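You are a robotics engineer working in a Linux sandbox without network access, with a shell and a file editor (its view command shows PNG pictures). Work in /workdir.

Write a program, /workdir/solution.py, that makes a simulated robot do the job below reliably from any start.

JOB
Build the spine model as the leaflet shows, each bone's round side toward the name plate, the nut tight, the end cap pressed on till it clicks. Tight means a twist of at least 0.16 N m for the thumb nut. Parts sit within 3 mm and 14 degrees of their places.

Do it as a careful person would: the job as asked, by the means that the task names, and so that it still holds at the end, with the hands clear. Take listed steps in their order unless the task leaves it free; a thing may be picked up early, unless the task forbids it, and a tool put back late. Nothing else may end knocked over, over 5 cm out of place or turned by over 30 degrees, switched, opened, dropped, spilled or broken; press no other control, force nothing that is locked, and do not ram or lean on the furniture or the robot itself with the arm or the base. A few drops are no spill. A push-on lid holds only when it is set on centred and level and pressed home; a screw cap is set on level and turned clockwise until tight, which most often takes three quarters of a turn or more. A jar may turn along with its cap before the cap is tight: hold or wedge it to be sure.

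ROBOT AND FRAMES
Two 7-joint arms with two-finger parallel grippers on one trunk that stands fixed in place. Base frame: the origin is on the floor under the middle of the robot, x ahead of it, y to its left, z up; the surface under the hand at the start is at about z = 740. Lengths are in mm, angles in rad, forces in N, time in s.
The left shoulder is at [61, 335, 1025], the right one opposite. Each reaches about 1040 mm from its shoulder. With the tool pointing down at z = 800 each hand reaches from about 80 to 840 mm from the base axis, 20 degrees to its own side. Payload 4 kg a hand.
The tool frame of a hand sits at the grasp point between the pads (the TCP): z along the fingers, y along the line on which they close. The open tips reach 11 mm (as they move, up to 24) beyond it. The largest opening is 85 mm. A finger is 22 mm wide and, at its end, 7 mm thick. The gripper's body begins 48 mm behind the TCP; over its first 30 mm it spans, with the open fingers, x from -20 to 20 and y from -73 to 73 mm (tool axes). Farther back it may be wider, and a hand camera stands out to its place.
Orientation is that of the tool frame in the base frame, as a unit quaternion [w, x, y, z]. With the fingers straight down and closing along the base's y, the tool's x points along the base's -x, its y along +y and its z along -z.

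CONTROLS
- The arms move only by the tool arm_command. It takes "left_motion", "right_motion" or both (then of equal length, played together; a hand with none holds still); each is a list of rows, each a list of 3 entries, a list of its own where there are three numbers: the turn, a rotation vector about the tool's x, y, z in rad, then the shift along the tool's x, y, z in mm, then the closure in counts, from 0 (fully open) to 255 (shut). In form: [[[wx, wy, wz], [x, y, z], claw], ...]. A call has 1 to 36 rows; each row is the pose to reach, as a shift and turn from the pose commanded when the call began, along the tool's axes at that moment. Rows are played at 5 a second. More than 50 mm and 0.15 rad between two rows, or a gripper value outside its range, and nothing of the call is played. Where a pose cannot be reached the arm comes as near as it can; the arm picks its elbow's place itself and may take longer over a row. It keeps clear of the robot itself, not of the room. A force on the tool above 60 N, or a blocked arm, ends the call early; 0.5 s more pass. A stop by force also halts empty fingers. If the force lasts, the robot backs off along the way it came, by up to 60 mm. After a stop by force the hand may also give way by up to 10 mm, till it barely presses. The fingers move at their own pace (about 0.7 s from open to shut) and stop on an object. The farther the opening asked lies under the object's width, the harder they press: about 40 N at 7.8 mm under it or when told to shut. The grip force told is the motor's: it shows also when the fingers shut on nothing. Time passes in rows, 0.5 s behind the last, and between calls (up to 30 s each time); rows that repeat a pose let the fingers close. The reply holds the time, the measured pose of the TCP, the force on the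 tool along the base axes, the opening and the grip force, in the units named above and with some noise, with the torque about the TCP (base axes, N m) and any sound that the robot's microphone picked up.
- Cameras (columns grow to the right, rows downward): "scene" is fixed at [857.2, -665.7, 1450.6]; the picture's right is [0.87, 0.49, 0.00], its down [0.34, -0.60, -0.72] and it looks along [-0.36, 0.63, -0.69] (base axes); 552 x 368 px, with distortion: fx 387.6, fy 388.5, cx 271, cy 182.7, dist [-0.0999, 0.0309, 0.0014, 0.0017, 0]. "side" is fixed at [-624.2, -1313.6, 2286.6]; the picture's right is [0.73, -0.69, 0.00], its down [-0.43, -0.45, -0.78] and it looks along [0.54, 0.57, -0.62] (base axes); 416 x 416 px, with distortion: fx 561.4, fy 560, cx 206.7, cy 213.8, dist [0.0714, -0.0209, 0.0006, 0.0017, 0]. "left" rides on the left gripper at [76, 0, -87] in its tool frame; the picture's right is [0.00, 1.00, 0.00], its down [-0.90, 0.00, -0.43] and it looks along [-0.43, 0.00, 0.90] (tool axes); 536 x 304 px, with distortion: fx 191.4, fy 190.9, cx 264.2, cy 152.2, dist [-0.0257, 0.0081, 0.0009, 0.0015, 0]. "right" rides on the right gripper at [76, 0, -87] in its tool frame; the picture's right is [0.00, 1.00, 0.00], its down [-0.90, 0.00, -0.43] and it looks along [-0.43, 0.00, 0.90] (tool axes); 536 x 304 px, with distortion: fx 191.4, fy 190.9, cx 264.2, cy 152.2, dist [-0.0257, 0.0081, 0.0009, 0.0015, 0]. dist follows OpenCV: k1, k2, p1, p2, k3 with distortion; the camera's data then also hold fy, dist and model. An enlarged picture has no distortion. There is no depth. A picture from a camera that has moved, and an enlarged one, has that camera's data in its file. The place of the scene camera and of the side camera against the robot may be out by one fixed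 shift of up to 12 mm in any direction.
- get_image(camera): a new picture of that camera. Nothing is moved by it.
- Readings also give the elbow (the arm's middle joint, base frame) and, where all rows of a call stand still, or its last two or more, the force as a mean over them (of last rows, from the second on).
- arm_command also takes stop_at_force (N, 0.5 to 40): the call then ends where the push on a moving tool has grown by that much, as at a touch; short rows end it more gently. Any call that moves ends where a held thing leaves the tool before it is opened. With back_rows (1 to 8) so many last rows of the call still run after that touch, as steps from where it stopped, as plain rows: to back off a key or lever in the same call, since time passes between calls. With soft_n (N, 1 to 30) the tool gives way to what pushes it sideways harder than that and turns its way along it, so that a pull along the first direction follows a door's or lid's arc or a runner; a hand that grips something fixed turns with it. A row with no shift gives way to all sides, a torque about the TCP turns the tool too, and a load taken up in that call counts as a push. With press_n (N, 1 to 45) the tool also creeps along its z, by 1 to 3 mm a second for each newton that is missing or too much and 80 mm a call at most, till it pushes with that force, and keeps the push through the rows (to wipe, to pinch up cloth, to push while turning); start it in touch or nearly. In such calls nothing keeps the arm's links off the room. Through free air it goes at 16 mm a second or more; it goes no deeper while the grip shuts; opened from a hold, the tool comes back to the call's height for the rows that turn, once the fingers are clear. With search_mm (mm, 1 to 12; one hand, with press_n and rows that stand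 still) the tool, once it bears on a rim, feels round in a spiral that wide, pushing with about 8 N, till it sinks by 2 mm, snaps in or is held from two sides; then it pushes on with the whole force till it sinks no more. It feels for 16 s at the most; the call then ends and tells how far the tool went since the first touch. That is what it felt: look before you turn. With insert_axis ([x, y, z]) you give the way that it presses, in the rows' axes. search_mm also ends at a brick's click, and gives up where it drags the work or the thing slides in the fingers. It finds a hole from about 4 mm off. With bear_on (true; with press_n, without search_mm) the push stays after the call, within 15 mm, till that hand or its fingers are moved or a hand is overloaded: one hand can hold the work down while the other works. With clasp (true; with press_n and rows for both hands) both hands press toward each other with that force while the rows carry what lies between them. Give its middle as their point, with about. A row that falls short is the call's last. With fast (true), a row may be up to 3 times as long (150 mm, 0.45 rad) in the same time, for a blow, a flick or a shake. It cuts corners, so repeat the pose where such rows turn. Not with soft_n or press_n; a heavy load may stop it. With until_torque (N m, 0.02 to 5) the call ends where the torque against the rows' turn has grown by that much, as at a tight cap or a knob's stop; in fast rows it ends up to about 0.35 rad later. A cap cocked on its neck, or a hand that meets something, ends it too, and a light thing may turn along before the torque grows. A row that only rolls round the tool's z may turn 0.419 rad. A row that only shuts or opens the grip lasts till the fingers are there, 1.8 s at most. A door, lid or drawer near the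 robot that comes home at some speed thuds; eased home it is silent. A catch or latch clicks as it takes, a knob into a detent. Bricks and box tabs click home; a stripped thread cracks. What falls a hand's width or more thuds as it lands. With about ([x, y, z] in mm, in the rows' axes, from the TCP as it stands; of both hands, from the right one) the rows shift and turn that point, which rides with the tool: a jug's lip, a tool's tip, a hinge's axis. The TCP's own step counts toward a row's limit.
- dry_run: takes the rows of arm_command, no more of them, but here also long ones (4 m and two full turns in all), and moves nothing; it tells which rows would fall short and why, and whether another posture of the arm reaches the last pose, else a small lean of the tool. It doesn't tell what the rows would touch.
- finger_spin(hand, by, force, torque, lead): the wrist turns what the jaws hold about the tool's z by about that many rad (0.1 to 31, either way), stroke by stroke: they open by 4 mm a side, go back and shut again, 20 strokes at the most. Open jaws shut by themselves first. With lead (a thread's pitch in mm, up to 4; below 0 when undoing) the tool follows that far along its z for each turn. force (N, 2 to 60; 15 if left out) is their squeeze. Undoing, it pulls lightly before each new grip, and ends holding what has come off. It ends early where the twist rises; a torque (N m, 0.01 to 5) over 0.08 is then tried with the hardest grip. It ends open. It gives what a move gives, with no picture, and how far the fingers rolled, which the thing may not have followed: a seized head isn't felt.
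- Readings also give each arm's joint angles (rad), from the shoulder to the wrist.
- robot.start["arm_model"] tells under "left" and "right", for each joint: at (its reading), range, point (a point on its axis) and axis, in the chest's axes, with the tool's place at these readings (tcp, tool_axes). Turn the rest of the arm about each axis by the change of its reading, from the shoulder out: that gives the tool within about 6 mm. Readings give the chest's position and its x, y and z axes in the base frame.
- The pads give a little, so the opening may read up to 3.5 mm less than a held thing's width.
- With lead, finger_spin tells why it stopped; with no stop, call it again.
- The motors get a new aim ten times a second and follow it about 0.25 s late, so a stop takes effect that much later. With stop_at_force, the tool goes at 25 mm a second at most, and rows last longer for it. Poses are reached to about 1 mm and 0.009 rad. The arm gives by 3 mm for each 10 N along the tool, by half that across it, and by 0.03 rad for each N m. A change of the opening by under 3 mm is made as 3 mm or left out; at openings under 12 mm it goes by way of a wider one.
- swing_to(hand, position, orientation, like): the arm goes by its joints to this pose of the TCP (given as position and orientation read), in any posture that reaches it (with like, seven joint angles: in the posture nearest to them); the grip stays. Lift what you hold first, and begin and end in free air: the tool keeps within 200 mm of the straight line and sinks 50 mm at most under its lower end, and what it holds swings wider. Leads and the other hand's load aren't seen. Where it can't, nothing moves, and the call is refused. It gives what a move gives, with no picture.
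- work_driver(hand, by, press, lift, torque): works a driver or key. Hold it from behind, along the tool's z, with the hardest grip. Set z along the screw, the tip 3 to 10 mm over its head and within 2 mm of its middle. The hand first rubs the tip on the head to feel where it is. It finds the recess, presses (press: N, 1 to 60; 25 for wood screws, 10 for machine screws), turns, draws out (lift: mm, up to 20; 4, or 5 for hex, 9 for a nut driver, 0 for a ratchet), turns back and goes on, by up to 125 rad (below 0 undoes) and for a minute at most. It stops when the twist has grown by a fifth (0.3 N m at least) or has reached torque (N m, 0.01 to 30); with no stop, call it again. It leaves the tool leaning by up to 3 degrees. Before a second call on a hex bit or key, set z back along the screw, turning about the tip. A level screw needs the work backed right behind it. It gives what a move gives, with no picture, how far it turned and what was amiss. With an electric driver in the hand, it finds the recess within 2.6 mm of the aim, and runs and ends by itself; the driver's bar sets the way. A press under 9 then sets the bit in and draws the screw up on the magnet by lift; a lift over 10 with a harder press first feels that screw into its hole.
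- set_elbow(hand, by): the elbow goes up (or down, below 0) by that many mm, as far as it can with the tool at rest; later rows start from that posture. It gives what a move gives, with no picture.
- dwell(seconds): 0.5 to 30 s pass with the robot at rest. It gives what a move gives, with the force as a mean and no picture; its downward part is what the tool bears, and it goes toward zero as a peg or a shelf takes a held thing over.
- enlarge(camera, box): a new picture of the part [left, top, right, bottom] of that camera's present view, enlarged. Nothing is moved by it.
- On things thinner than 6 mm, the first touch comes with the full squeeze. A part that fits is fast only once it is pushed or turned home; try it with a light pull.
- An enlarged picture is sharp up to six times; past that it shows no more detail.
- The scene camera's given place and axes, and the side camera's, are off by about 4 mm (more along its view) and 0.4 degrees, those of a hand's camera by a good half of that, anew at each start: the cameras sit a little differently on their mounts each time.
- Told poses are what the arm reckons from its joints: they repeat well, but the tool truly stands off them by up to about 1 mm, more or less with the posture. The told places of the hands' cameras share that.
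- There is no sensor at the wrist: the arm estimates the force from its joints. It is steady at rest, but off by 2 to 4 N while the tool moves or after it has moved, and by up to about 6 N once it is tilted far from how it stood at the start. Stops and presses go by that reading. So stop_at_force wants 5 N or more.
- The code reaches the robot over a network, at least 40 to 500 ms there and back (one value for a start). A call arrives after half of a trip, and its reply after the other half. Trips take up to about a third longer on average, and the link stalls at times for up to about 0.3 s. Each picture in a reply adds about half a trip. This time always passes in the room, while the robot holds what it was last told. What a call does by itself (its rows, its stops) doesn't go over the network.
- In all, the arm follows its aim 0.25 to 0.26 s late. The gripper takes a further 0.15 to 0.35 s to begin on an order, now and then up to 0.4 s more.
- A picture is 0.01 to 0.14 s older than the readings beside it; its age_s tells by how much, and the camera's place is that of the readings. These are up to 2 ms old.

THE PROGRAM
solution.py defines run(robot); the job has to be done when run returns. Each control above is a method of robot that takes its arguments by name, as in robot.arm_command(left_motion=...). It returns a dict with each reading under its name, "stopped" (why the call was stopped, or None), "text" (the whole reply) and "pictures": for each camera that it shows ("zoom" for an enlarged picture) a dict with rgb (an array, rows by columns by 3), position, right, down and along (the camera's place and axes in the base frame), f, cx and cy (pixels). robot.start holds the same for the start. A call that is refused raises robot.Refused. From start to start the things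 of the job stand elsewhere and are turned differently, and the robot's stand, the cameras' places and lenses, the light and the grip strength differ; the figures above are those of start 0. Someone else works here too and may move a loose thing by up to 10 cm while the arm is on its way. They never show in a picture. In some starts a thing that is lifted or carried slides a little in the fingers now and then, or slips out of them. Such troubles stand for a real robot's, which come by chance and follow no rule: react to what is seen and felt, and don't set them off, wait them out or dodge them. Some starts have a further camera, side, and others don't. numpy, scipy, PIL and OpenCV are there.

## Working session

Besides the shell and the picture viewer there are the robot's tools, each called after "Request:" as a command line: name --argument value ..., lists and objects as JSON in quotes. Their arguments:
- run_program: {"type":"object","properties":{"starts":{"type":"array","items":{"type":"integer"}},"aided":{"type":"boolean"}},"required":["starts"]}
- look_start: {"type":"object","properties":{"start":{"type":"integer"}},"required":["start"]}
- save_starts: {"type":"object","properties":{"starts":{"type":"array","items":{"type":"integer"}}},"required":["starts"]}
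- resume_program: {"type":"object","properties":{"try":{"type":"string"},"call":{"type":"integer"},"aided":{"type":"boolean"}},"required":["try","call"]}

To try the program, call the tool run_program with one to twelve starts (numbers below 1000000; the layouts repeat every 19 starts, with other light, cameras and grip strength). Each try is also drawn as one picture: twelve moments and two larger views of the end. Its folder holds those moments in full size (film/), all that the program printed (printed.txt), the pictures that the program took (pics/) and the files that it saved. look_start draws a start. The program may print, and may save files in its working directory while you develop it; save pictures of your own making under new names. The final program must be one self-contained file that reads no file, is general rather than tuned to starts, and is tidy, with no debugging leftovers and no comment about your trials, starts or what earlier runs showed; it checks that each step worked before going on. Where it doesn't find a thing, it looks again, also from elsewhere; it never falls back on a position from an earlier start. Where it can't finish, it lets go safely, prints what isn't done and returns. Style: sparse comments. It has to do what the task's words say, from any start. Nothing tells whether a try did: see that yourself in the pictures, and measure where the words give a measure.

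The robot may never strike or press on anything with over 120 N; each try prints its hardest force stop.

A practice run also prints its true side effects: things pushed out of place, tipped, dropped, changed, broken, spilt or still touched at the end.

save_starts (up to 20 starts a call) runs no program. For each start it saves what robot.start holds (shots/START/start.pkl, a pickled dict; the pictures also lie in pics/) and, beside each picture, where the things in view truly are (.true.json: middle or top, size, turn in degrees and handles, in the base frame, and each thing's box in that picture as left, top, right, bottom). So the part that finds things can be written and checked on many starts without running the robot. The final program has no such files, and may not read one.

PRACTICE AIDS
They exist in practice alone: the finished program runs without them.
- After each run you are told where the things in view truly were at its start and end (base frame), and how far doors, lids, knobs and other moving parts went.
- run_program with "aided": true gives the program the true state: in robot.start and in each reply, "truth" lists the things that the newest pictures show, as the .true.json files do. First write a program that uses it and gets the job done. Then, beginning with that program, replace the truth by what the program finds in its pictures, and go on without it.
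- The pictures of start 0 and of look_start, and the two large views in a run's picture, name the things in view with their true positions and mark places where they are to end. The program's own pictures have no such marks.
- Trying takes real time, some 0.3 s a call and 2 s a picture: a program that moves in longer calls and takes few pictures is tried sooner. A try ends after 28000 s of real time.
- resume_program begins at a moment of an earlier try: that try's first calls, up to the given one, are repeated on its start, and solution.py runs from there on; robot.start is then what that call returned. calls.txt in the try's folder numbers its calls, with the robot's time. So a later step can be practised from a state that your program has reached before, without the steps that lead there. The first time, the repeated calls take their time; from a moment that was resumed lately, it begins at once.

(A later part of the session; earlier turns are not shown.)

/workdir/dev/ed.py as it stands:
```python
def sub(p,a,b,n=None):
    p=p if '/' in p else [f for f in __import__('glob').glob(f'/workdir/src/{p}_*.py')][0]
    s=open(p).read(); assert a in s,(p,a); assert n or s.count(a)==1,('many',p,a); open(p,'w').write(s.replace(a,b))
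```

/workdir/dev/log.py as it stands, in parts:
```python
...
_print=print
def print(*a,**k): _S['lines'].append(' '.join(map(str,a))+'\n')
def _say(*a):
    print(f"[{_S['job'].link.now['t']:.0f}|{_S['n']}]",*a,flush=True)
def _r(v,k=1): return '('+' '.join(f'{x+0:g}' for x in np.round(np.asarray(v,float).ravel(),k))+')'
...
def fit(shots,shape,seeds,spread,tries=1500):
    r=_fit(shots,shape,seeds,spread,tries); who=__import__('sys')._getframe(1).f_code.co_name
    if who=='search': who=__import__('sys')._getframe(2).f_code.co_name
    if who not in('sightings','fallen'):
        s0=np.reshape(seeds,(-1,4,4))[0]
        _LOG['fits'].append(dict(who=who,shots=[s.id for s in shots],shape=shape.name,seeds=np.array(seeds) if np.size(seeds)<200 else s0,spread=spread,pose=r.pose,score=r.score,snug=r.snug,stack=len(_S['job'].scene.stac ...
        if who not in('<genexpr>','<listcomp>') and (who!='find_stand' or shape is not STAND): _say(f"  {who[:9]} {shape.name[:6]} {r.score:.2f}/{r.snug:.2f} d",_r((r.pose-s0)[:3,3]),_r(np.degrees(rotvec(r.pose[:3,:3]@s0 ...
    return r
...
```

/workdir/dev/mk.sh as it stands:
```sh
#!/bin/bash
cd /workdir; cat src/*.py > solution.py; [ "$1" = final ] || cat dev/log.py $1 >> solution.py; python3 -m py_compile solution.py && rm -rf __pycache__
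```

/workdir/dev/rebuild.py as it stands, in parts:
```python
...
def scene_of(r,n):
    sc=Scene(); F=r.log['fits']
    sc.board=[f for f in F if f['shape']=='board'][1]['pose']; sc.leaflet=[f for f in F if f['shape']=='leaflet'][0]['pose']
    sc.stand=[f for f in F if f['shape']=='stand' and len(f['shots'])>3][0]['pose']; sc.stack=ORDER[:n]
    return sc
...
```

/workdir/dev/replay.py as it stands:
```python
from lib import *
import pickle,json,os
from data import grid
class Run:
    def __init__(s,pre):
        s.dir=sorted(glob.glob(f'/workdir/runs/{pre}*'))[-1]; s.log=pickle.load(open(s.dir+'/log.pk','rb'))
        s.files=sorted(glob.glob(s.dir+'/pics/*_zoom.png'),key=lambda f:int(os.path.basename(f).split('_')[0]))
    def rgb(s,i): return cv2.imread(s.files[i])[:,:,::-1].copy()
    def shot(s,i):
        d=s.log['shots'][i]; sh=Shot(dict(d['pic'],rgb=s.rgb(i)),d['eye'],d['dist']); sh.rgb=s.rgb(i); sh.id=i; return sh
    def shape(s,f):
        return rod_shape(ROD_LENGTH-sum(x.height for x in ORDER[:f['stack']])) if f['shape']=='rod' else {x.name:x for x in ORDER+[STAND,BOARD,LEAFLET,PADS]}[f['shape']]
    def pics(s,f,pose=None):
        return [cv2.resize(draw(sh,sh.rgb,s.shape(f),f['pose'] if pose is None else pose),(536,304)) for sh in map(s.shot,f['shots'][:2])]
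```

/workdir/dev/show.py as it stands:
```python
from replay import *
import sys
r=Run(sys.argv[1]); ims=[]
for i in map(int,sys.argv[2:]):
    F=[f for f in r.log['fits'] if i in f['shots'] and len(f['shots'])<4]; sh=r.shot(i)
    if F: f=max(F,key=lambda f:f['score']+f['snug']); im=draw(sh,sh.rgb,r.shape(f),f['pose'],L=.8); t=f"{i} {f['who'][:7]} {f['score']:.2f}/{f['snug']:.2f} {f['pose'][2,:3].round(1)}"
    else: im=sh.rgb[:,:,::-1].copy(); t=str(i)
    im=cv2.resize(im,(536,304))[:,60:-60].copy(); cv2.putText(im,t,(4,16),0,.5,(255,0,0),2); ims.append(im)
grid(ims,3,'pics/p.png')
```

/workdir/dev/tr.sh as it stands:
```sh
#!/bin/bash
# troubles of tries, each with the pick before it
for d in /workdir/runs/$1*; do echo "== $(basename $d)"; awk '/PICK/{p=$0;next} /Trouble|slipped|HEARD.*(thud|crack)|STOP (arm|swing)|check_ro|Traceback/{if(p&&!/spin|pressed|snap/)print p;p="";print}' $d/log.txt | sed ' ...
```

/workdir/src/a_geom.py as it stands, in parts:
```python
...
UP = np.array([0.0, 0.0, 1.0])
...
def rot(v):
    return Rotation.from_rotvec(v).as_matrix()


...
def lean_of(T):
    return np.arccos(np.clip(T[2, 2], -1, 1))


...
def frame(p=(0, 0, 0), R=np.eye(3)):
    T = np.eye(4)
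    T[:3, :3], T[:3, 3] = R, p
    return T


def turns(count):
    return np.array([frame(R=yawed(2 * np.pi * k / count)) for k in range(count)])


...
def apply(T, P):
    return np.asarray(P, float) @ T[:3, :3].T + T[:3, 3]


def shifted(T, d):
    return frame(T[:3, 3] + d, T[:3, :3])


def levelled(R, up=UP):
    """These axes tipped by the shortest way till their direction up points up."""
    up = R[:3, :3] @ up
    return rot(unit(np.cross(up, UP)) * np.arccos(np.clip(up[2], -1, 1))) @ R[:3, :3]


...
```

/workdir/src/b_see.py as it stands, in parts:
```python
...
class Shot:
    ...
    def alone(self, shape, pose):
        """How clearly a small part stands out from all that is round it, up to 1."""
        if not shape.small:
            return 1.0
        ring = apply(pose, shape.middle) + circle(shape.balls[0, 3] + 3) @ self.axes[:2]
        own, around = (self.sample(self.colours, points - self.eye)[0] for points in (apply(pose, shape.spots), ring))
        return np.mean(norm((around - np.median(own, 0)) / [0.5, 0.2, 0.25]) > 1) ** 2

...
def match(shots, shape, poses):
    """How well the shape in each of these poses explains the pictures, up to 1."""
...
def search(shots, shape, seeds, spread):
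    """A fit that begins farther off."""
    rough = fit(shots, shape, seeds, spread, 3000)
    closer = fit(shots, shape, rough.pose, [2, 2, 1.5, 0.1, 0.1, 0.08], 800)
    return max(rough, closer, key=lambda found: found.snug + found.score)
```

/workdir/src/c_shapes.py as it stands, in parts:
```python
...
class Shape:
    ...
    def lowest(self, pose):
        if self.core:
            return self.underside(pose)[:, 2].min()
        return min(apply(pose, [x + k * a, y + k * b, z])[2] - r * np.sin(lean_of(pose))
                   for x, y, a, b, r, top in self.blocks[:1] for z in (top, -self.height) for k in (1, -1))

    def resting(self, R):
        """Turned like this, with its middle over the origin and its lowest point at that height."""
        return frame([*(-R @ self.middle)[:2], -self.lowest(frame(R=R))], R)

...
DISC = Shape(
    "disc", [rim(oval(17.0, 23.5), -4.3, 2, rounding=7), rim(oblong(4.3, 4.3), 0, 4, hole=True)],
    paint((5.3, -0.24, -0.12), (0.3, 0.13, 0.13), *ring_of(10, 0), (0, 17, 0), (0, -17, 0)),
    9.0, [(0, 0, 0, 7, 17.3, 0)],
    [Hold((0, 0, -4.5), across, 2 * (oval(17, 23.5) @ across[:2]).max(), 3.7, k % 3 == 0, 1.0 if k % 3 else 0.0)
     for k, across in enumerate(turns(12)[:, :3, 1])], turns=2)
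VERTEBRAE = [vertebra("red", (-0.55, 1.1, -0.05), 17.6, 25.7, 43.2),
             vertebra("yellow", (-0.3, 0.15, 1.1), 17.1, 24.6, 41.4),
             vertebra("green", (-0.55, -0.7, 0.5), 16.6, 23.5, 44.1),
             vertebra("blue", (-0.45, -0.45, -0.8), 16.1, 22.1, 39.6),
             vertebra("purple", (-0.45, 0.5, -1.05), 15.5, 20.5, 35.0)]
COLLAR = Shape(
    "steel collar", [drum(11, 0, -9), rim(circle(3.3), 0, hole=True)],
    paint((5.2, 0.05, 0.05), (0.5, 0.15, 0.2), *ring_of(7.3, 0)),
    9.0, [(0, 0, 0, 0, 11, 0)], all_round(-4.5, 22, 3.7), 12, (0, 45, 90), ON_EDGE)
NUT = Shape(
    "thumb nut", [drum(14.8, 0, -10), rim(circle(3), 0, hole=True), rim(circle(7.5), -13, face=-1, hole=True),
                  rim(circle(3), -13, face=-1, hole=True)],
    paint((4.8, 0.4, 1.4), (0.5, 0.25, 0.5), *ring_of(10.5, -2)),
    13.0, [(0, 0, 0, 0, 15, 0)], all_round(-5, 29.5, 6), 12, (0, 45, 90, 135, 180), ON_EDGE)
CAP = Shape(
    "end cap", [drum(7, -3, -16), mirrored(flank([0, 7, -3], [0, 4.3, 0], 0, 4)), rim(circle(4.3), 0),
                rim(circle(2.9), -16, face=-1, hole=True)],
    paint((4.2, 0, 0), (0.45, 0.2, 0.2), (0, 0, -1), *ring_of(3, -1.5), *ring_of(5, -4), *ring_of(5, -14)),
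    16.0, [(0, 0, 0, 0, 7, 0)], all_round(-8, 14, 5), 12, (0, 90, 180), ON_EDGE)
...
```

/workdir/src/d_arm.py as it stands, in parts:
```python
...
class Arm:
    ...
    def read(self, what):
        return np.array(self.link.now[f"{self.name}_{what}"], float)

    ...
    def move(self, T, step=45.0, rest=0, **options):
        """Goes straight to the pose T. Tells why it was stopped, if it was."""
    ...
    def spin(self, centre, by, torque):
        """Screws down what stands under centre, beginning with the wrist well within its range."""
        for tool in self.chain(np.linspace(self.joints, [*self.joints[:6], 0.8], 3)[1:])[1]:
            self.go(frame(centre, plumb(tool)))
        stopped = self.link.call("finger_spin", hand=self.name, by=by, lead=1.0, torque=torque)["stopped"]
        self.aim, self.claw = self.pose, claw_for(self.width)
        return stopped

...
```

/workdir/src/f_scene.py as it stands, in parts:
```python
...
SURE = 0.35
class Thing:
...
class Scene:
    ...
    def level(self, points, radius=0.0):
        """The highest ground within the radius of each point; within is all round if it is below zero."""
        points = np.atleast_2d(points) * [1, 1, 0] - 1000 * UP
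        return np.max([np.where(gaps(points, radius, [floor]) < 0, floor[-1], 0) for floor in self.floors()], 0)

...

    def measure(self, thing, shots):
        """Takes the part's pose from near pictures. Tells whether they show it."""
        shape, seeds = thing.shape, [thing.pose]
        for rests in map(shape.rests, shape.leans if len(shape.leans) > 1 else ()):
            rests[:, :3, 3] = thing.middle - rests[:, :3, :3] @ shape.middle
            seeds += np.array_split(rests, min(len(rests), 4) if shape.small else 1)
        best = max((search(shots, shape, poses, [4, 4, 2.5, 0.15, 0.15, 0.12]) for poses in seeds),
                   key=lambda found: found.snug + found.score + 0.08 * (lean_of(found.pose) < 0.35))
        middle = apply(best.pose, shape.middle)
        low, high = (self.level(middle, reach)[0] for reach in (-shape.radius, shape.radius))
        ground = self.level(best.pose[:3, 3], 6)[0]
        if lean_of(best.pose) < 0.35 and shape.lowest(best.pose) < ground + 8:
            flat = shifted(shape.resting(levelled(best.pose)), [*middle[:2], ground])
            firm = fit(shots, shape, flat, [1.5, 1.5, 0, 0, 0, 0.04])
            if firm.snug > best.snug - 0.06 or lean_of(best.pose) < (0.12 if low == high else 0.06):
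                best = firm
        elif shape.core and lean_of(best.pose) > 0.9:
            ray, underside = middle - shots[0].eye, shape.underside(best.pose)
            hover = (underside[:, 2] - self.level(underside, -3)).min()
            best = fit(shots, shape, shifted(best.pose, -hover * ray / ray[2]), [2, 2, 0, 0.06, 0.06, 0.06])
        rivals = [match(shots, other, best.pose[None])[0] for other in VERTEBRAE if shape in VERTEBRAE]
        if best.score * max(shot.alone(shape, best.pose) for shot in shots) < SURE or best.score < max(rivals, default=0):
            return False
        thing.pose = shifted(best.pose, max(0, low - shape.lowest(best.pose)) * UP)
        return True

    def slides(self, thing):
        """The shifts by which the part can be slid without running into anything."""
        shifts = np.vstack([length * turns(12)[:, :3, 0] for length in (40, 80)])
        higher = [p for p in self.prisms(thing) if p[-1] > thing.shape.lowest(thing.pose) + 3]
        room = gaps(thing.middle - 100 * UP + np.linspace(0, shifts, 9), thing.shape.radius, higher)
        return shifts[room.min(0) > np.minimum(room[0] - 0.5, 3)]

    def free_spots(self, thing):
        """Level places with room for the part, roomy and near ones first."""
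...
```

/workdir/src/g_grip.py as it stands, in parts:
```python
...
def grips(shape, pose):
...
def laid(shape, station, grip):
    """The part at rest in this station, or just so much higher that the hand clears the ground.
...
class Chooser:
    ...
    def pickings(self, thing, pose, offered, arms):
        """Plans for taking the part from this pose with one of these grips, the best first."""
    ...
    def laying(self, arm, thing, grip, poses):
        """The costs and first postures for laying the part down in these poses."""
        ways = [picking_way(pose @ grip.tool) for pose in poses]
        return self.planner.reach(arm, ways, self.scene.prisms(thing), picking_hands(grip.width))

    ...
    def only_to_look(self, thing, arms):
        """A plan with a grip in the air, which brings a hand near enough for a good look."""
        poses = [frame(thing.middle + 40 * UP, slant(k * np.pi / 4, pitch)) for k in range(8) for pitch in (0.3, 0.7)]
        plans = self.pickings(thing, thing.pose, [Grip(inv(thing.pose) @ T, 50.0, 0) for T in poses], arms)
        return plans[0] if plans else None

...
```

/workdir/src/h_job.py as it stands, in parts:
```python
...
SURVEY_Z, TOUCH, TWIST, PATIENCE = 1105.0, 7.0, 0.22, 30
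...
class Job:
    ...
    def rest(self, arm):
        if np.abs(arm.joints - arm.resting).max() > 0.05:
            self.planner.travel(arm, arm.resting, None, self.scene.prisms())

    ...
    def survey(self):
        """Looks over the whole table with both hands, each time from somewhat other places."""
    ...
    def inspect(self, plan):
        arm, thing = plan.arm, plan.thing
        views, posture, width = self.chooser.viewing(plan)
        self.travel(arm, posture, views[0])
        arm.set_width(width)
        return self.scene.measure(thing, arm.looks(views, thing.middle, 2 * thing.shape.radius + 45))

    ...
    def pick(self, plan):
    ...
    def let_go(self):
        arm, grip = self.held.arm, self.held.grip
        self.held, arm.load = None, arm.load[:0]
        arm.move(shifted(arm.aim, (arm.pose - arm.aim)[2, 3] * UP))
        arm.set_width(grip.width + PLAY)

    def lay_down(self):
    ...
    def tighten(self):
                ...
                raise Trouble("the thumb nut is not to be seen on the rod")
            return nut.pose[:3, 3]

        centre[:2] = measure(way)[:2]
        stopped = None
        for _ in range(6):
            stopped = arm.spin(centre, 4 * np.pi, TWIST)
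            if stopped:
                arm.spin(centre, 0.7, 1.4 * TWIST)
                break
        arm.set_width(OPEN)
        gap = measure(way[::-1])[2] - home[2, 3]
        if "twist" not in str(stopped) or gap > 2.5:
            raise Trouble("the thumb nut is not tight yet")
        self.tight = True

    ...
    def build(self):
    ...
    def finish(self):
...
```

```bash
cd /workdir && export OMP_NUM_THREADS=1 OPENBLAS_NUM_THREADS=1; cat > /tmp/e.py <<'E'
from ed import sub
s=open('/workdir/src/f_scene.py').read()
a=s.index('    def measure(self'); b=s.index('    def slides(self')
s=s[:a]+'''    def grounded(self, shots, shape, found):
        """The fit made again with the part resting on the ground, where that seems to be so."""
        pose, middle = found.pose, apply(found.pose, shape.middle)
        up = -UP if shape.small and pose[2, 2] < 0 else UP
        tilt, ground = np.arccos(min(1, pose[2, :3] @ up)), self.level(pose[:3, 3], 6)[0]
        if tilt < 0.35 and shape.lowest(pose) < ground + 8:
            flat = shifted(shape.resting(levelled(pose, up)), [*middle[:2], ground])
            firm = fit(shots, shape, flat, [1.5, 1.5, 0, 0, 0, 0.04])
            even = self.level(middle, -shape.radius) == self.level(middle, shape.radius)
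            return firm if firm.snug > found.snug - 0.06 or tilt < (0.12 if even else 0.06) else found
        if shape.core and tilt > 0.9:
            ray, underside = middle - shots[0].eye, shape.underside(pose)
            hover = (underside[:, 2] - self.level(underside, -3)).min()
            return fit(shots, shape, shifted(pose, -hover * ray / ray[2]), [2, 2, 0, 0.06, 0.06, 0.06])
        return found

    def measure(self, thing, shots):
        """Takes the part's pose from near pictures. Tells whether they show it."""
        shape, seeds = thing.shape, [thing.pose]
        for rests in map(shape.rests, shape.leans if len(shape.leans) > 1 else ()):
            rests[:, :3, 3] = thing.middle - rests[:, :3, :3] @ shape.middle
            seeds += np.array_split(rests, min(len(rests), 4) if shape.small else 1)
        fits = [search(shots, shape, poses, [4, 4, 2.5, 0.15, 0.15, 0.12]) for poses in seeds]
        best = max(fits, key=lambda found: found.snug + found.score + 0.08 * (lean_of(found.pose) < 0.35))
        if shape is NUT and lean_of(best.pose) < 0.35 and fits[-1].score > 0.72 * best.score:
            best = fits[-1]  # the boss of an upturned nut shows only faintly from above
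        pose, score, _ = self.grounded(shots, shape, best)
        rivals = [match(shots, other, pose[None])[0] for other in VERTEBRAE if shape in VERTEBRAE]
        if score * max(shot.alone(shape, pose) for shot in shots) < SURE or score < max(rivals, default=0):
            return False
        sunk = self.level(apply(pose, shape.middle), -shape.radius)[0] - shape.lowest(pose)
        thing.pose = shifted(pose, max(0, sunk) * UP)
        return True

'''+s[b:]
open('/workdir/src/f_scene.py','w').write(s)
sub('h','arm.spin(centre, 0.7, 1.4 * TWIST)','arm.spin(centre, 0.35, 1.4 * TWIST)')
sub('/workdir/dev/log.py',"    if who=='search':","    if who=='grounded': who='measure'\n    if who=='search':")
E
dev/py /tmp/e.py; cat > dev/t33.py <<'E'
from rebuild import *
import sys
for d in sorted(sum((glob.glob(f'runs/{p}*') for p in sys.argv[2:]),[])):
    r=Run(os.path.basename(d)); seen=set(); sc=scene_of(r,0); out=[]
    for f in r.log['fits']:
        if f['who'] in('measure','<genexpr>') and f['shape']==sys.argv[1] and f['stack']<14+(f['shape']=='end cap')*2 and f['score']>.45 and f['shots'][0] not in seen and f['pose'][2,3]<800:
            seen.add(f['shots'][0]); t=Thing(r.shape(f),f['pose']); ok=sc.measure(t,[r.shot(i) for i in f['shots']])
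            out.append(f"{f['shots'][0]}:{'' if ok else 'NO'}{np.degrees(lean_of(t.pose)):.0f}")
    print(d[5:],*out)
E
dev/py dev/t33.py "thumb nut" 026 031 035 036;  dev/py dev/t33.py "end cap" 031 036
```

```text
026_start38 184:0
026_start39 116:0
026_start40 122:0
026_start46 148:40
026_start47 152:0
026_start51 116:0
031_start60
031_start61 122:0
031_start62 119:0
031_start63 122:0
031_start64 164:0
031_start67 188:0 211:180 213:180 215:180 237:180 239:180 241:180 263:180 265:180 267:180 309:81 311:89 313:88 402:75
031_start68 172:0
031_start69 209:0
031_start71 180:0
031_start72 119:0
031_start73 146:0
031_start74 113:0
035_start67 22:0 25:0 27:0 29:0 179:0
035_start8 22:40 25:0 27:0 29:0 184:0
036_start67 22:0 25:0 28:91 31:180 238:180
036_start8 22:40 25:0 28:90 31:180 210:180
031_start60
031_start61 133:0 135:0
031_start62 130:0
031_start63 133:0
031_start64 177:0
031_start67
031_start68 183:0
031_start69 220:0
031_start71 193:0
031_start72 142:0
031_start73 157:0
031_start74 124:0
036_start67 39:0 42:0 249:88 252:89 255:90 286:180 289:135 291:133 294:89
036_start8 39:0 42:0 221:87
```

```bash
cd /workdir && cat > dev/exp6.py <<'E'


# ---- drag some parts, upturn the nut, then the job
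def _run(robot):
    job=Job(robot); sc=job.scene; ch=job.chooser
    for arm in job.arms:
        arm.move(shifted(arm.pose, max(0, SURVEY_Z - arm.pose[2, 3]) * UP)); arm.resting = arm.joints
    job.survey()
    def get(shape): return [t for t in sc.loose if t.shape is shape][0]
    def drag(shape):
        t=get(shape)
        try:
            job.inspect(ch.only_to_look(t,job.arms)); a=t.middle; job.drag(t); b=t.middle
            t.pose=shifted(t.pose,(a-b)*.2); ok=job.inspect(ch.only_to_look(t,job.arms))
            _print('drag',shape.name,_r(a,0),'meant',_r(b-a,0),'went',ok,_r(t.middle-a,0),round(np.degrees(lean_of(t.pose))))
            if not ok: job.survey(); _print('  found',_r(get(shape).middle-a,0))
        except Trouble as e: _print('drag trouble',shape.name,e)
    def regrip(shape,Rs,spots=None):
        t=get(shape)
        try:
            job.inspect(ch.only_to_look(t,job.arms))
            offered=[g for g in grips(shape,t.pose) if any(shape.lowest(laid(shape,R,g))<12 for R in Rs)]
            plans=ch.pickings(t,t.pose,offered,job.arms); best=None
            for spot in (spots or [])+sc.free_spots(t)[:4]:
                for plan in plans[:10]+plans[10::len(plans)//15+1]:
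                    poses=np.vstack([frame(spot)@turns(12)@x for R in Rs for x in [laid(shape,R,plan.grip)] if shape.lowest(x)<12])
                    c,q=ch.laying(plan.arm,t,plan.grip,poses); c=c+plan.cost
                    if c.min()<(best[0] if best else np.inf): best=(c.min(),plan._replace(aside=poses[c.argmin()]))
                if best: break
            if not best: return _print('no plan',shape.name)
            job.pick(best[1]); job.lay_down(); _print('laid',shape.name,_r(t.middle-sc.stand[:3,3],0),round(np.degrees(lean_of(t.pose))))
        except Trouble as e:
            _print('setup trouble',shape.name,e)
            if job.held: job.lay_down() if job.holding else job.let_go()
    for s in (NUT,COLLAR,CAP,DISC,VERTEBRAE[1]): drag(s)
    regrip(NUT,[np.eye(3)],[[420,y,740.] for y in(0,-100,100,-200,200)]); regrip(NUT,[rot([0,s*np.pi/2,0]) for s in(1,-1)]); regrip(NUT,[rot([0,np.pi,0])])
    regrip(CAP,[np.eye(3)]); regrip(CAP,[rot([0,k*np.pi/2,0]) for k in(1,-1)])
    _say('SETUP DONE'); _print('setup ends at call',_S['n'])
    job.knows_table=False
    for arm in job.arms: job.rest(arm)
    job.build(); job.finish()
E
dev/mk.sh dev/exp6.py
```

```text
(no output)
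```

Request:
run_program --starts '[4,5]' --aided true

```text
start 4: the program ran to its end; ended at 2190 s after 1162 calls; force stops 0; side effects: none; picture: runs/037_start4/film.png
truly, at the start (base frame, mm): sacrum middle [787.0, -292.0, 780.0], turned -44.0 degrees; spinal disc middle [466.0, 35.0, 744.0], turned 166.0 degrees; red-tipped vertebra middle [758.0, 20.0, 764.0], turned -165.0 degrees; spinal disc middle [560.0, -353.0, 753.0], turned 157.0 degrees; yellow-tipped vertebra middle [667.0, -458.0, 764.0], turned -112.0 degrees; spinal disc middle [375.0, -428.0, 744.0], turned 40.0 degrees; green-tipped vertebra middle [596.0, 87.0, 764.0], turned 72.0 degrees; spinal disc middle [506.0, -258.0, 752.0], turned 40.0 degrees; blue-tipped vertebra middle [454.0, 171.0, 755.0], turned 76.0 degrees; spinal disc middle [554.0, -425.0, 753.0], turned -86.0 degrees; purple-tipped vertebra middle [755.0, 149.0, 764.0], turned -177.0 degrees; spinal disc middle [569.0, -560.0, 744.0], turned -22.0 degrees; steel collar middle [754.0, -124.0, 753.0], turned 158.0 degrees; thumb nut middle [799.0, -158.0, 755.0], turned 17.0 degrees; end cap middle [721.0, -163.0, 757.0], turned -31.0 degrees; spine stand middle [610.0, -133.0, 892.0], turned -90.0 degrees
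truly, at the end (base frame, mm): sacrum middle [609.0, -133.0, 794.0], turned -89.0 degrees; spinal disc middle [602.0, -133.0, 895.0], turned -89.0 degrees; red-tipped vertebra middle [625.0, -132.0, 847.0], turned -88.0 degrees; spinal disc middle [602.0, -133.0, 963.0], turned 92.0 degrees; yellow-tipped vertebra middle [625.0, -133.0, 881.0], turned -89.0 degrees; spinal disc middle [602.0, -133.0, 827.0], turned -89.0 degrees; green-tipped vertebra middle [626.0, -133.0, 915.0], turned -89.0 degrees; spinal disc middle [602.0, -133.0, 997.0], turned -89.0 degrees; blue-tipped vertebra middle [625.0, -133.0, 949.0], turned -90.0 degrees; spinal disc middle [602.0, -133.0, 861.0], turned 91.0 degrees; purple-tipped vertebra middle [625.0, -132.0, 982.0], turned -89.0 degrees; spinal disc middle [602.0, -133.0, 929.0], turned 91.0 degrees; steel collar middle [602.0, -133.0, 1006.0], turned 159.0 degrees; thumb nut middle [602.0, -133.0, 1018.0], turned 25.0 degrees; end cap middle [602.0, -133.0, 1035.0], turned 174.0 degrees
drag thumb nut (800 -158 755) meant (-69 -40 0) went True (-37 -23 0) 0
drag steel collar (755 -124 753) meant (-35 20 0) went True (-36 20 0) 0
drag end cap (722 -163 757) meant (-20 -35 0) went True (-9 -11 2) 154
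drag disc (467 35 745) meant (-40 0 0) went True (-40 1 0) 0
drag yellow-tipped vertebra (667 -458 761) meant (-40 0 0) went True (-42 0 0) 0
laid thumb nut (-183 134 -16) 0
laid thumb nut (-153 62 -8) 90
laid thumb nut (-153 61 -16) 180
laid end cap (27 -148 -6) 0
laid end cap (27 -151 -7) 90
setup ends at call 253
calls 1162 cpu 380 troubles 3 | The spine model is built.

start 5: the program ran to its end; ended at 2242 s after 1058 calls; force stops 0; side effects: none; picture: runs/037_start5/film.png
truly, at the start (base frame, mm): sacrum middle [687.0, -160.0, 780.0], turned -57.0 degrees; spinal disc middle [463.0, -120.0, 753.0], turned 168.0 degrees; red-tipped vertebra middle [678.0, 175.0, 764.0], turned -96.0 degrees; spinal disc middle [495.0, -200.0, 753.0], turned -97.0 degrees; yellow-tipped vertebra middle [707.0, -287.0, 764.0], turned -170.0 degrees; spinal disc middle [303.0, -319.0, 744.0], turned -103.0 degrees; green-tipped vertebra middle [473.0, 313.0, 764.0], turned 180.0 degrees; spinal disc middle [409.0, 30.0, 744.0], turned 77.0 degrees; blue-tipped vertebra middle [538.0, 166.0, 764.0], turned 33.0 degrees; spinal disc middle [565.0, -200.0, 753.0], turned -81.0 degrees; purple-tipped vertebra middle [655.0, 319.0, 764.0], turned -69.0 degrees; spinal disc middle [551.0, -264.0, 753.0], turned 20.0 degrees; steel collar middle [758.0, 86.0, 753.0], turned 15.0 degrees; thumb nut middle [744.0, -33.0, 755.0], turned 130.0 degrees; end cap middle [740.0, 46.0, 757.0], turned -139.0 degrees; spine stand middle [560.0, 17.0, 892.0], turned -90.0 degrees
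truly, at the end (base frame, mm): sacrum middle [559.0, 17.0, 794.0], turned -89.0 degrees; spinal disc middle [552.0, 17.0, 827.0], turned 92.0 degrees; red-tipped vertebra middle [576.0, 17.0, 847.0], turned -90.0 degrees; spinal disc middle [552.0, 17.0, 929.0], turned -86.0 degrees; yellow-tipped vertebra middle [576.0, 17.0, 881.0], turned -90.0 degrees; spinal disc middle [552.0, 17.0, 997.0], turned 90.0 degrees; green-tipped vertebra middle [576.0, 17.0, 915.0], turned -90.0 degrees; spinal disc middle [552.0, 17.0, 895.0], turned 90.0 degrees; blue-tipped vertebra middle [575.0, 17.0, 949.0], turned -90.0 degrees; spinal disc middle [552.0, 17.0, 963.0], turned -90.0 degrees; purple-tipped vertebra middle [576.0, 17.0, 982.0], turned -90.0 degrees; spinal disc middle [552.0, 17.0, 861.0], turned 90.0 degrees; steel collar middle [552.0, 17.0, 1006.0], turned 24.0 degrees; thumb nut middle [552.0, 17.0, 1018.0], turned -37.0 degrees; end cap middle [552.0, 17.0, 1035.0], turned -25.0 degrees
drag thumb nut (745 -32 756) meant (-80 0 0) went True (-81 -1 0) 0
drag steel collar (759 87 754) meant (-80 0 0) went True (-78 -1 0) 0
drag end cap (741 46 757) meant (-80 0 0) went False (-64 0 0) 0
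  found (-7 5 -2)
drag disc (304 -318 745) meant (-35 20 0) went True (-33 19 0) 0
drag yellow-tipped vertebra (708 -286 762) meant (-80 0 0) went True (-81 0 0) 0
laid thumb nut (-132 -20 -16) 0
laid thumb nut (-192 -91 -8) 90
laid thumb nut (-192 -92 -16) 180
laid end cap (185 29 -6) 0
laid end cap (188 32 -7) 90
setup ends at call 293
calls 1058 cpu 315 troubles 4 | The spine model is built.
```

```bash
cd /workdir; dev/tr.sh 037 150; for d in runs/037*; do sed -n '/SETUP DONE/,$p' $d/log.txt | grep -E "measured.*(thumb|end ca)|PICK (thumb|end)|measure thumb|spin|pressed" | cut -c1-120; done
```

```text
== 037_start4
[558|306] PICK sacrum right pitch 15 w 29.6 at (787.8 -293.9 778.7) lean 0 ASIDE
[573|313] STOP arm_command  3 (right hand): the held thing left the tool
The sacrum slipped out of the fingers.
Trouble: the sacrum is not where it was seen.
[899|495] PICK red left pitch 52 w 50.8 at (758 19.6 761.5) lean 0 
[913|503] STOP swing_to stopped (left hand): the held thing left the tool
The red slipped out of the fingers.
== 037_start5
[1719|867] PICK thumb nut right pitch 53 w 29.5 at (363.6 -69.4 757.8) lean 83 
      3 Trouble: the thumb nut did not go down the rod.
[2102|992] PICK end cap left pitch 86 w 14 at (745.2 49.8 760) lean 121 ASIDE
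Trouble: the end cap is not between the fingers.
[1736|1000]   measure thumb  0.88/0.72 d (0.4 -2 -4.1) (3 0 0) # 245
[1736|1000]   measure thumb  0.88/0.78 d (0 0 -0.3) (1 0 0) # 245
[1736|1000]   measure thumb  0.88/0.74 d (0.3 -1.9 -4) (3 -1 0) # 245
[1736|1000]   measure thumb  0.88/0.77 d (0 0 -0.5) (0 0 0) # 245
[1736|1000]   measure thumb  0.88/0.67 d (-4 -1.9 -1.9) (3 -37 -1) # 245
[1736|1000]   measure thumb  0.88/0.76 d (-0.2 0 -0.6) (-1 -7 0) # 245
[1736|1000]   measure thumb  0.88/0.62 d (0.1 -6.3 -2) (37 8 30) # 245
[1736|1000]   measure thumb  0.88/0.73 d (0.2 -0.1 -0.5) (6 4 0) # 245
[1736|1000]   measure thumb  0.88/0.62 d (4.8 -2.1 -2.2) (-19 32 58) # 245
[1736|1000]   measure thumb  0.88/0.75 d (0.1 0.1 -0.3) (-3 3 0) # 245
[1736|1000]   measure thumb  0.87/0.67 d (0.2 2.4 -2) (-33 -1 -1) # 245
[1736|1000]   measure thumb  0.88/0.76 d (0 0.3 -0.7) (-7 -1 0) # 245
[1736|1000]   measure thumb  0.31/0.44 d (-6.2 -3.8 -1.1) (0 -1 56) # 245
[1736|1000]   measure thumb  0.22/0.35 d (-0.9 0 0) (0 0 4) # 245
[1736|1000]   measure thumb  0.54/0.40 d (-2.2 -6.9 -1.5) (32 16 64) # 245
[1736|1000]   measure thumb  0.62/0.42 d (0.8 -0.2 0) (6 13 1) # 245
[1736|1000]   measure thumb  0.61/0.41 d (3.7 -3.1 1.1) (-13 39 22) # 245
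[1736|1000]   measure thumb  0.82/0.44 d (2.2 0.9 0.9) (-7 17 0) # 245
[1736|1000]   measure thumb  0.51/0.37 d (0.3 3.5 2.1) (-32 -1 -4) # 245
[1736|1000]   measure thumb  0.61/0.37 d (0.1 0.5 0.3) (-12 -1 -2) # 245
[1736|1000]   measure thumb  0.71/0.58 d (-3.3 -0.9 -2.9) (-8 36 30) # 245
[1736|1000]   measure thumb  0.72/0.61 d (-0.5 -0.2 -0.3) (-1 3 0) # 245
[1736|1000]   measure thumb  0.70/0.56 d (0.5 -5 -2.8) (-35 -1 -1) # 245
[1736|1000]   measure thumb  0.72/0.60 d (0.2 -0.8 -0.5) (-5 -1 0) # 245
[1736|1000]   measure thumb  0.72/0.54 d (4.1 -1.9 -2.6) (13 -39 27) # 245
[1736|1000]   measure thumb  0.72/0.61 d (0.8 0.4 -0.6) (3 -5 0) # 245
[1736|1000]   measure thumb  0.73/0.53 d (0.8 2 -2.6) (40 -3 2) # 245
[1736|1000]   measure thumb  0.72/0.60 d (-0.1 1 -0.7) (7 1 0) # 245
[1736|1000]   measure thumb  0.72/0.61 d (0.6 -1.4 -1.5) (4 -2 0) # 245
[1736|1000]   measure thumb  0.71/0.60 d (0.1 0.1 -0.1) (1 0 0) # 245
[1736|1000]   measure thumb  0.73/0.48 d (-0.2 -0.2 0) (0 0 0) # 245
[1736|1000]   measured True thumb  (449.1 -72.9 746.5) (0 0 -1) 0.73 # 245
[1736|1000] PICK thumb nut left pitch 132 w 29.5 at (449.1 -72.9 746.5) lean 180 ASIDE
[1791|1026]   measure thumb  0.72/0.66 d (0.5 -0.5 -1.6) (0 0 -1) # 248
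[1791|1026]   measure thumb  0.72/0.67 d (0 0 0) (0 0 0) # 248
[1791|1026]   measure thumb  0.53/0.57 d (0.9 -4.2 -3.8) (26 2 0) # 248
[1791|1026]   measure thumb  0.55/0.60 d (-0.2 0.6 -0.5) (6 -2 -1) # 248
[1791|1026]   measure thumb  0.35/0.66 d (-3.8 -3.9 -4) (-11 -8 68) # 248
[1791|1026]   measure thumb  0.33/0.65 d (0 0 -0.1) (-2 -2 2) # 248
[1791|1026]   measure thumb  0.46/0.62 d (0.7 -10.3 -1.9) (-6 2 -2) # 248
[1791|1026]   measure thumb  0.44/0.65 d (0.1 -0.4 0.3) (3 0 0) # 248
[1791|1026]   measure thumb  0.58/0.54 d (4.7 -8.3 -3.2) (19 0 71) # 248
[1791|1026]   measure thumb  0.64/0.64 d (0.1 0.4 -2.1) (19 -2 1) # 248
[1791|1026]   measure thumb  0.58/0.62 d (0.4 -2.9 -5.2) (23 -1 -1) # 248
[1791|1026]   measure thumb  0.72/0.64 d (0.1 0.4 -0.8) (21 -1 -1) # 248
[1791|1026]   measure thumb  0.47/0.63 d (-5 1.4 -1) (0 1 83) # 248
[1791|1026]   measure thumb  0.45/0.64 d (-0.6 0.9 0.1) (4 -1 4) # 248
[1791|1026]   measure thumb  0.47/0.63 d (0.8 -3.4 -1.5) (0 0 -1) # 248
[1791|1026]   measure thumb  0.46/0.63 d (0 -0.3 0.3) (2 0 0) # 248
[1791|1026]   measure thumb  0.73/0.62 d (6.9 -7.1 -1.5) (0 0 87) # 248
[1791|1026]   measure thumb  0.72/0.66 d (0.1 0 0) (0 0 2) # 248
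[1791|1026]   measure thumb  0.72/0.67 d (0.5 -0.5 -1.5) (0 0 -1) # 248
[1791|1026]   measure thumb  0.72/0.68 d (0 0 0) (0 0 0) # 248
[1791|1026]   measure thumb  0.46/0.55 d (-3.4 3.1 -3.4) (3 17 66) # 248
[1791|1026]   measure thumb  0.44/0.58 d (-0.4 -1.8 -0.2) (-6 2 1) # 248
[1791|1026]   measure thumb  0.45/0.58 d (0.6 -1 -2.7) (-7 1 1) # 248
[1791|1026]   measure thumb  0.45/0.59 d (-0.7 -2.2 -0.7) (-9 1 1) # 248
[1791|1026]   measure thumb  0.38/0.56 d (6.1 0.1 2.6) (-5 -13 66) # 248
[1791|1026]   measure thumb  0.38/0.53 d (-0.9 0.3 0.1) (0 -5 2) # 248
[1791|1026]   measure thumb  0.72/0.66 d (0.5 -2.4 2.9) (-44 1 -1) # 248
[1791|1026]   measure thumb  0.72/0.70 d (0 0 0.1) (-1 0 0) # 248
[1791|1026]   measure thumb  0.47/0.57 d (-0.1 4.9 1) (-37 2 0) # 248
[1791|1026]   measure thumb  0.35/0.58 d (1.2 -0.7 0.4) (-1 -5 2) # 248
[1791|1026]   measured True thumb  (449.8 -73.4 755) (-1 -0.01 0) 0.66 # 248
[1791|1026] PICK thumb nut right pitch 55 w 29.5 at (449.8 -73.4 755) lean 90 
[1835|1056]   measure thumb  0.59/0.59 d (-0.8 0.5 6.8) (0 0 0) # 255
[1836|1059] spin 12.566 [602.3, -133.4, 1031.9]
[1893|1062] spin 12.566 [602.2, -133.1, 1032.4]
[1950|1065] STOP finger_spin the twist at the wrist rose to the torque asked for
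[1950|1065] spin 12.13 [601.6, -133.1, 1031.5]
[2014|1068] STOP finger_spin the twist at the wrist rose to the torque asked for
[2014|1068] spin 0.017 [602.4, -132.9, 1033.2]
[2030|1074]   measure thumb  0.60/0.62 d (-0.3 0.8 0.5) (0 0 0) # 257
[2038|1080]   measured True end ca (624 -282 759.6) (0.6 0.38 -0.71) 0.55 # 259
[2038|1080] PICK end cap right pitch 120 w 14 at (624 -282 759.6) lean 135 ASIDE
[2090|1105]   measured True end ca (623.9 -281.7 756.1) (0.82 0.57 -0.02) 0.6 # 262
[2090|1105] PICK end cap right pitch 56 w 14 at (623.9 -281.7 756.1) lean 91 ASIDE
[2132|1127]   measured True end ca (623.7 -280.6 757) (0 0 1) 0.75 # 265
[2132|1127] PICK end cap right pitch 30 w 14 at (623.7 -280.6 757) lean 0 
[2172|1154] pressed 15 (602.8 -132.7 1068.1) (-1.4 -2.3 14.7)
[2175|1155] pressed 25 (602.8 -133.2 1067.1) (-4.7 -4 26.3)
The spine model is built.
[1646|834]   measure thumb  0.52/0.50 d (-0.9 -2.6 -0.6) (-2 -1 0) # 197
[1646|834]   measure thumb  0.52/0.52 d (0 -0.1 -0.1) (0 0 0) # 197
[1646|834]   measure thumb  0.43/0.60 d (-1.1 -2.5 -3.7) (1 -1 0) # 197
[1646|834]   measure thumb  0.42/0.59 d (0 -0.3 -0.2) (0 0 0) # 197
[1646|834]   measure thumb  0.36/0.52 d (-5.9 1.6 -4) (6 -28 63) # 197
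[1646|834]   measure thumb  0.36/0.55 d (-0.2 -0.1 -0.1) (1 -2 1) # 197
[1646|834]   measure thumb  0.34/0.54 d (-1.5 -2.2 -3.6) (24 12 26) # 197
[1646|834]   measure thumb  0.47/0.57 d (0.5 -4.8 1.6) (19 3 0) # 197
[1646|834]   measure thumb  0.54/0.57 d (3.4 -2.5 -1.6) (-22 37 57) # 197
[1646|834]   measure thumb  0.50/0.59 d (0.1 -0.3 -0.3) (-1 1 0) # 197
[1646|834]   measure thumb  0.34/0.53 d (-1.2 -1.9 0.8) (-9 -2 -1) # 197
[1646|834]   measure thumb  0.35/0.52 d (0.3 0.4 0.1) (1 3 1) # 197
[1646|834]   measure thumb  0.31/0.51 d (-6.3 7.2 -1.4) (-10 25 75) # 197
[1646|834]   measure thumb  0.40/0.52 d (-0.5 -2 -1.8) (-1 1 1) # 197
[1646|834]   measure thumb  0.38/0.53 d (-1 -2.8 -4.9) (-22 -1 -3) # 197
[1646|834]   measure thumb  0.39/0.53 d (0.6 -0.8 -0.5) (-3 -2 -3) # 197
[1646|834]   measure thumb  0.26/0.52 d (4.6 -4.2 -0.7) (-8 22 76) # 197
[1646|834]   measure thumb  0.26/0.52 d (0.4 -1.3 -0.5) (-2 4 5) # 197
[1646|834]   measure thumb  0.27/0.52 d (0.5 1 -1.3) (-22 0 0) # 197
[1646|834]   measure thumb  0.28/0.57 d (-0.7 -1.1 -0.6) (-2 0 0) # 197
[1646|834]   measure thumb  0.28/0.57 d (-5.5 0 1.8) (0 21 65) # 197
[1646|834]   measure thumb  0.41/0.53 d (-0.1 -0.1 -0.4) (-3 3 1) # 197
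[1646|834]   measure thumb  0.42/0.53 d (-1 -5.1 1.3) (-16 -17 22) # 197
[1646|834]   measure thumb  0.37/0.55 d (0.1 -0.3 0.2) (0 -2 -1) # 197
[1646|834]   measure thumb  0.54/0.53 d (3.1 -1.8 -2.1) (1 -42 -1) # 197
[1646|834]   measure thumb  0.54/0.51 d (0.5 -0.4 -0.3) (0 -3 0) # 197
[1646|834]   measure thumb  0.31/0.50 d (-1 -1.2 -3.7) (12 1 -1) # 197
[1646|834]   measure thumb  0.48/0.54 d (-0.4 1.5 1.4) (26 0 0) # 197
[1646|834]   measure thumb  0.51/0.53 d (-0.9 -2.3 -0.6) (1 -1 0) # 197
[1646|834]   measure thumb  0.53/0.52 d (-0.1 0 -0.1) (0 0 0) # 197
[1646|834]   measure thumb  0.51/0.51 d (-0.1 1.1 0) (0 0 0) # 197
[1646|834]   measured True thumb  (361.8 -74.1 746.5) (0 0 -1) 0.51 # 197
[1646|834] PICK thumb nut left pitch 132 w 29.5 at (361.8 -74.1 746.5) lean 180 ASIDE
[1719|867]   measure thumb  0.56/0.58 d (1.6 5.1 -1.1) (0 -4 -1) # 200
[1719|867]   measure thumb  0.64/0.63 d (0.2 0.1 -0.4) (0 0 0) # 200
[1719|867]   measure thumb  0.19/0.47 d (5.7 4.8 -2.2) (2 29 0) # 200
[1719|867]   measure thumb  0.22/0.50 d (-1 0 -0.9) (0 8 0) # 200
[1719|867]   measure thumb  0.73/0.64 d (3.6 4.8 -1) (-1 38 0) # 200
[1719|867]   measure thumb  0.64/0.60 d (0.2 -0.1 -0.8) (0 1 -1) # 200
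[1719|867]   measure thumb  0.35/0.53 d (0.6 0.2 -1.9) (0 -28 75) # 200
[1719|867]   measure thumb  0.35/0.55 d (0 0 -0.6) (1 -1 1) # 200
[1719|867]   measure thumb  0.35/0.52 d (1 4.9 -1.8) (0 -39 0) # 200
[1719|867]   measure thumb  0.34/0.52 d (0.5 -0.1 -0.4) (0 -7 1) # 200
[1719|867]   measure thumb  0.48/0.49 d (6.7 9.2 -2.1) (12 35 77) # 200
[1719|867]   measure thumb  0.70/0.66 d (1.9 0.1 -0.8) (0 7 1) # 200
[1719|867]   measure thumb  0.57/0.58 d (1.7 5.1 -1.1) (0 -3 0) # 200
[1719|867]   measure thumb  0.57/0.59 d (0 0.1 -0.6) (0 0 0) # 200
[1719|867]   measure thumb  0.40/0.65 d (-2.1 -1.5 -0.1) (-4 0 87) # 200
[1719|867]   measure thumb  0.69/0.60 d (0.5 -0.1 -0.1) (-1 -4 3) # 200
[1719|867]   measure thumb  0.63/0.59 d (5 4.9 0) (0 -7 0) # 200
[1719|867]   measure thumb  0.68/0.61 d (0 -0.1 -0.2) (0 0 0) # 200
[1719|867]   measure thumb  0.63/0.62 d (7.1 11.2 -0.6) (1 0 87) # 200
[1719|867]   measure thumb  0.61/0.65 d (0.6 0.3 -0.2) (0 -3 2) # 200
[1719|867]   measure thumb  0.62/0.56 d (2 4.5 -1.5) (0 -38 0) # 200
[1719|867]   measure thumb  0.58/0.65 d (1.2 0.6 1.1) (0 -7 0) # 200
[1719|867]   measure thumb  0.41/0.52 d (-2.4 0 -2) (9 34 77) # 200
[1719|867]   measure thumb  0.61/0.65 d (1.8 0.9 1.1) (0 10 1) # 200
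[1719|867]   measure thumb  0.68/0.52 d (3.4 4.5 -2.5) (0 35 0) # 200
[1719|867]   measure thumb  0.64/0.66 d (0.6 0 -0.4) (0 5 0) # 200
[1719|867]   measure thumb  0.47/0.48 d (6.2 8.4 0.2) (-17 -31 72) # 200
[1719|867]   measure thumb  0.64/0.55 d (0.5 1.5 0.6) (1 -9 8) # 200
[1719|867]   measure thumb  0.19/0.44 d (-0.4 3.7 -3.4) (-10 24 0) # 200
[1719|867]   measure thumb  0.20/0.47 d (-0.6 0.5 -0.8) (3 2 -1) # 200
[1719|867]   measured True thumb  (363.6 -69.4 757.8) (-0.99 -0.01 0.13) 0.73 # 200
[1719|867] PICK thumb nut right pitch 53 w 29.5 at (363.6 -69.4 757.8) lean 83 
[1837|938]   measure thumb  0.87/0.64 d (3.6 -1.1 -0.9) (-2 -1 0) # 212
[1837|938]   measure thumb  0.87/0.63 d (0 0 0) (0 0 0) # 212
[1837|938]   measure thumb  0.88/0.65 d (3.6 -1.1 -0.9) (-2 -1 0) # 212
[1837|938]   measure thumb  0.88/0.64 d (0 -0.1 -0.3) (-1 0 0) # 212
[1837|938]   measure thumb  0.87/0.54 d (-0.8 -1 0.6) (10 -31 62) # 212
[1837|938]   measure thumb  0.88/0.60 d (-0.1 -0.1 0.1) (3 -2 0) # 212
[1837|938]   measure thumb  0.88/0.55 d (3.6 -5.5 0.7) (27 -3 2) # 212
[1837|938]   measure thumb  0.88/0.61 d (0 -0.2 -0.3) (11 2 0) # 212
[1837|938]   measure thumb  0.87/0.61 d (7.9 -1.3 0.9) (-13 38 27) # 212
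[1837|938]   measure thumb  0.88/0.63 d (0.2 0.2 0.1) (-2 5 0) # 212
[1837|938]   measure thumb  0.87/0.62 d (3.6 3.3 0.9) (-43 -1 -1) # 212
[1837|938]   measure thumb  0.88/0.64 d (0 0.2 0.1) (-3 0 0) # 212
[1837|938]   measure thumb  0.54/0.38 d (-2.1 0.6 2.5) (11 -26 73) # 212
[1837|938]   measure thumb  0.76/0.44 d (-0.5 -1.5 2.4) (21 -8 3) # 212
[1837|938]   measure thumb  0.57/0.38 d (3.6 -6.4 3.7) (28 -1 3) # 212
[1837|938]   measure thumb  0.79/0.44 d (0.1 -0.8 1) (19 1 0) # 212
[1837|938]   measure thumb  0.52/0.46 d (8 -2.8 0.2) (0 36 0) # 212
[1837|938]   measure thumb  0.76/0.41 d (2.3 0.4 0) (-4 22 -3) # 212
[1837|938]   measure thumb  0.41/0.55 d (5.1 7.4 -0.7) (-9 0 5) # 212
[1837|938]   measure thumb  0.42/0.55 d (-0.6 0 0.2) (-1 0 1) # 212
[1837|938]   measure thumb  0.57/0.47 d (-0.5 -1.2 -0.2) (-25 38 56) # 212
[1837|938]   measure thumb  0.57/0.51 d (-0.4 -0.4 -0.1) (-3 2 0) # 212
[1837|938]   measure thumb  0.57/0.47 d (3.2 -6.1 -0.2) (-41 -20 59) # 212
[1837|938]   measure thumb  0.57/0.50 d (0.6 -0.1 -0.2) (-1 -4 0) # 212
[1837|938]   measure thumb  0.55/0.45 d (7.9 -3.4 -0.6) (14 -32 60) # 212
[1837|938]   measure thumb  0.57/0.49 d (0.6 1.4 0) (8 -3 0) # 212
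[1837|938]   measure thumb  0.57/0.42 d (5.7 -0.1 0.1) (18 4 30) # 212
[1837|938]   measure thumb  0.56/0.45 d (-0.5 0.5 -0.6) (6 5 0) # 212
[1837|938]   measure thumb  0.57/0.50 d (3.8 -1.6 1.5) (-2 -1 0) # 212
[1837|938]   measure thumb  0.57/0.53 d (0 -0.1 0) (-1 0 0) # 212
[1837|938]   measure thumb  0.87/0.62 d (-0.1 0.4 0) (0 0 0) # 212
[1837|938]   measured True thumb  (367.2 -70.4 746.5) (0 0 1) 0.87 # 212
[1837|938] PICK thumb nut right pitch 15 w 29.5 at (367.2 -70.4 746.5) lean 0 
[1888|967]   measure thumb  0.82/0.59 d (-0.6 -0.3 6.2) (0 0 0) # 219
[1892|970] spin 12.566 [552.5, 17.5, 1032.1]
[1949|973] spin 12.566 [552.4, 17.4, 1031.1]
[2006|976] STOP finger_spin the twist at the wrist rose to the torque asked for
[2006|976] spin 12.13 [552.2, 17.9, 1032.1]
[2071|979] STOP finger_spin the twist at the wrist rose to the torque asked for
[2071|979] spin 0.017 [552.8, 17.5, 1033.3]
[2089|985]   measure thumb  0.69/0.62 d (-0.2 -0.5 0.1) (0 0 0) # 221
[2102|992]   measured True end ca (745.2 49.8 760) (-0.86 0 -0.51) 0.62 # 223
[2102|992] PICK end cap left pitch 86 w 14 at (745.2 49.8 760) lean 121 ASIDE
[2144|1012]   measured True end ca (745.2 51.3 756.1) (-1 0.04 0.01) 0.59 # 226
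[2144|1012] PICK end cap right pitch 38 w 14 at (745.2 51.3 756.1) lean 90 
[2225|1049] pressed 15 (553.6 18.6 1067.2) (-0.2 2.3 14.3)
[2228|1050] pressed 25 (553.4 18.5 1066.9) (-1.2 3.4 24.7)
[2231|1051] pressed 35 (553 18.9 1066) (-1.4 5.6 35.1)
The spine model is built.
```

```bash
cd /workdir && export OMP_NUM_THREADS=1 OPENBLAS_NUM_THREADS=1; dev/py - <<'E'
from ed import sub
p='/workdir/dev/log.py'
sub(p,"    if who=='search': who=__import__('sys')._getframe(2).f_code.co_name\n","    if who=='search': who=__import__('sys')._getframe(2).f_code.co_name; who={'measure':'<genexpr>'}.get(who,who)\n")
E
dev/py dev/show.py 037_start4 259 260 261 262 263 264; cp pics/p.png pics/a.png; dev/py dev/show.py 037_start5 223 224 225 200 201 205; python3 -c "
import cv2,numpy as np
cv2.imwrite('pics/p.png',np.vstack([cv2.imread('pics/a.png'),cv2.imread('pics/p.png')]))"
```

```text
(no output)
```

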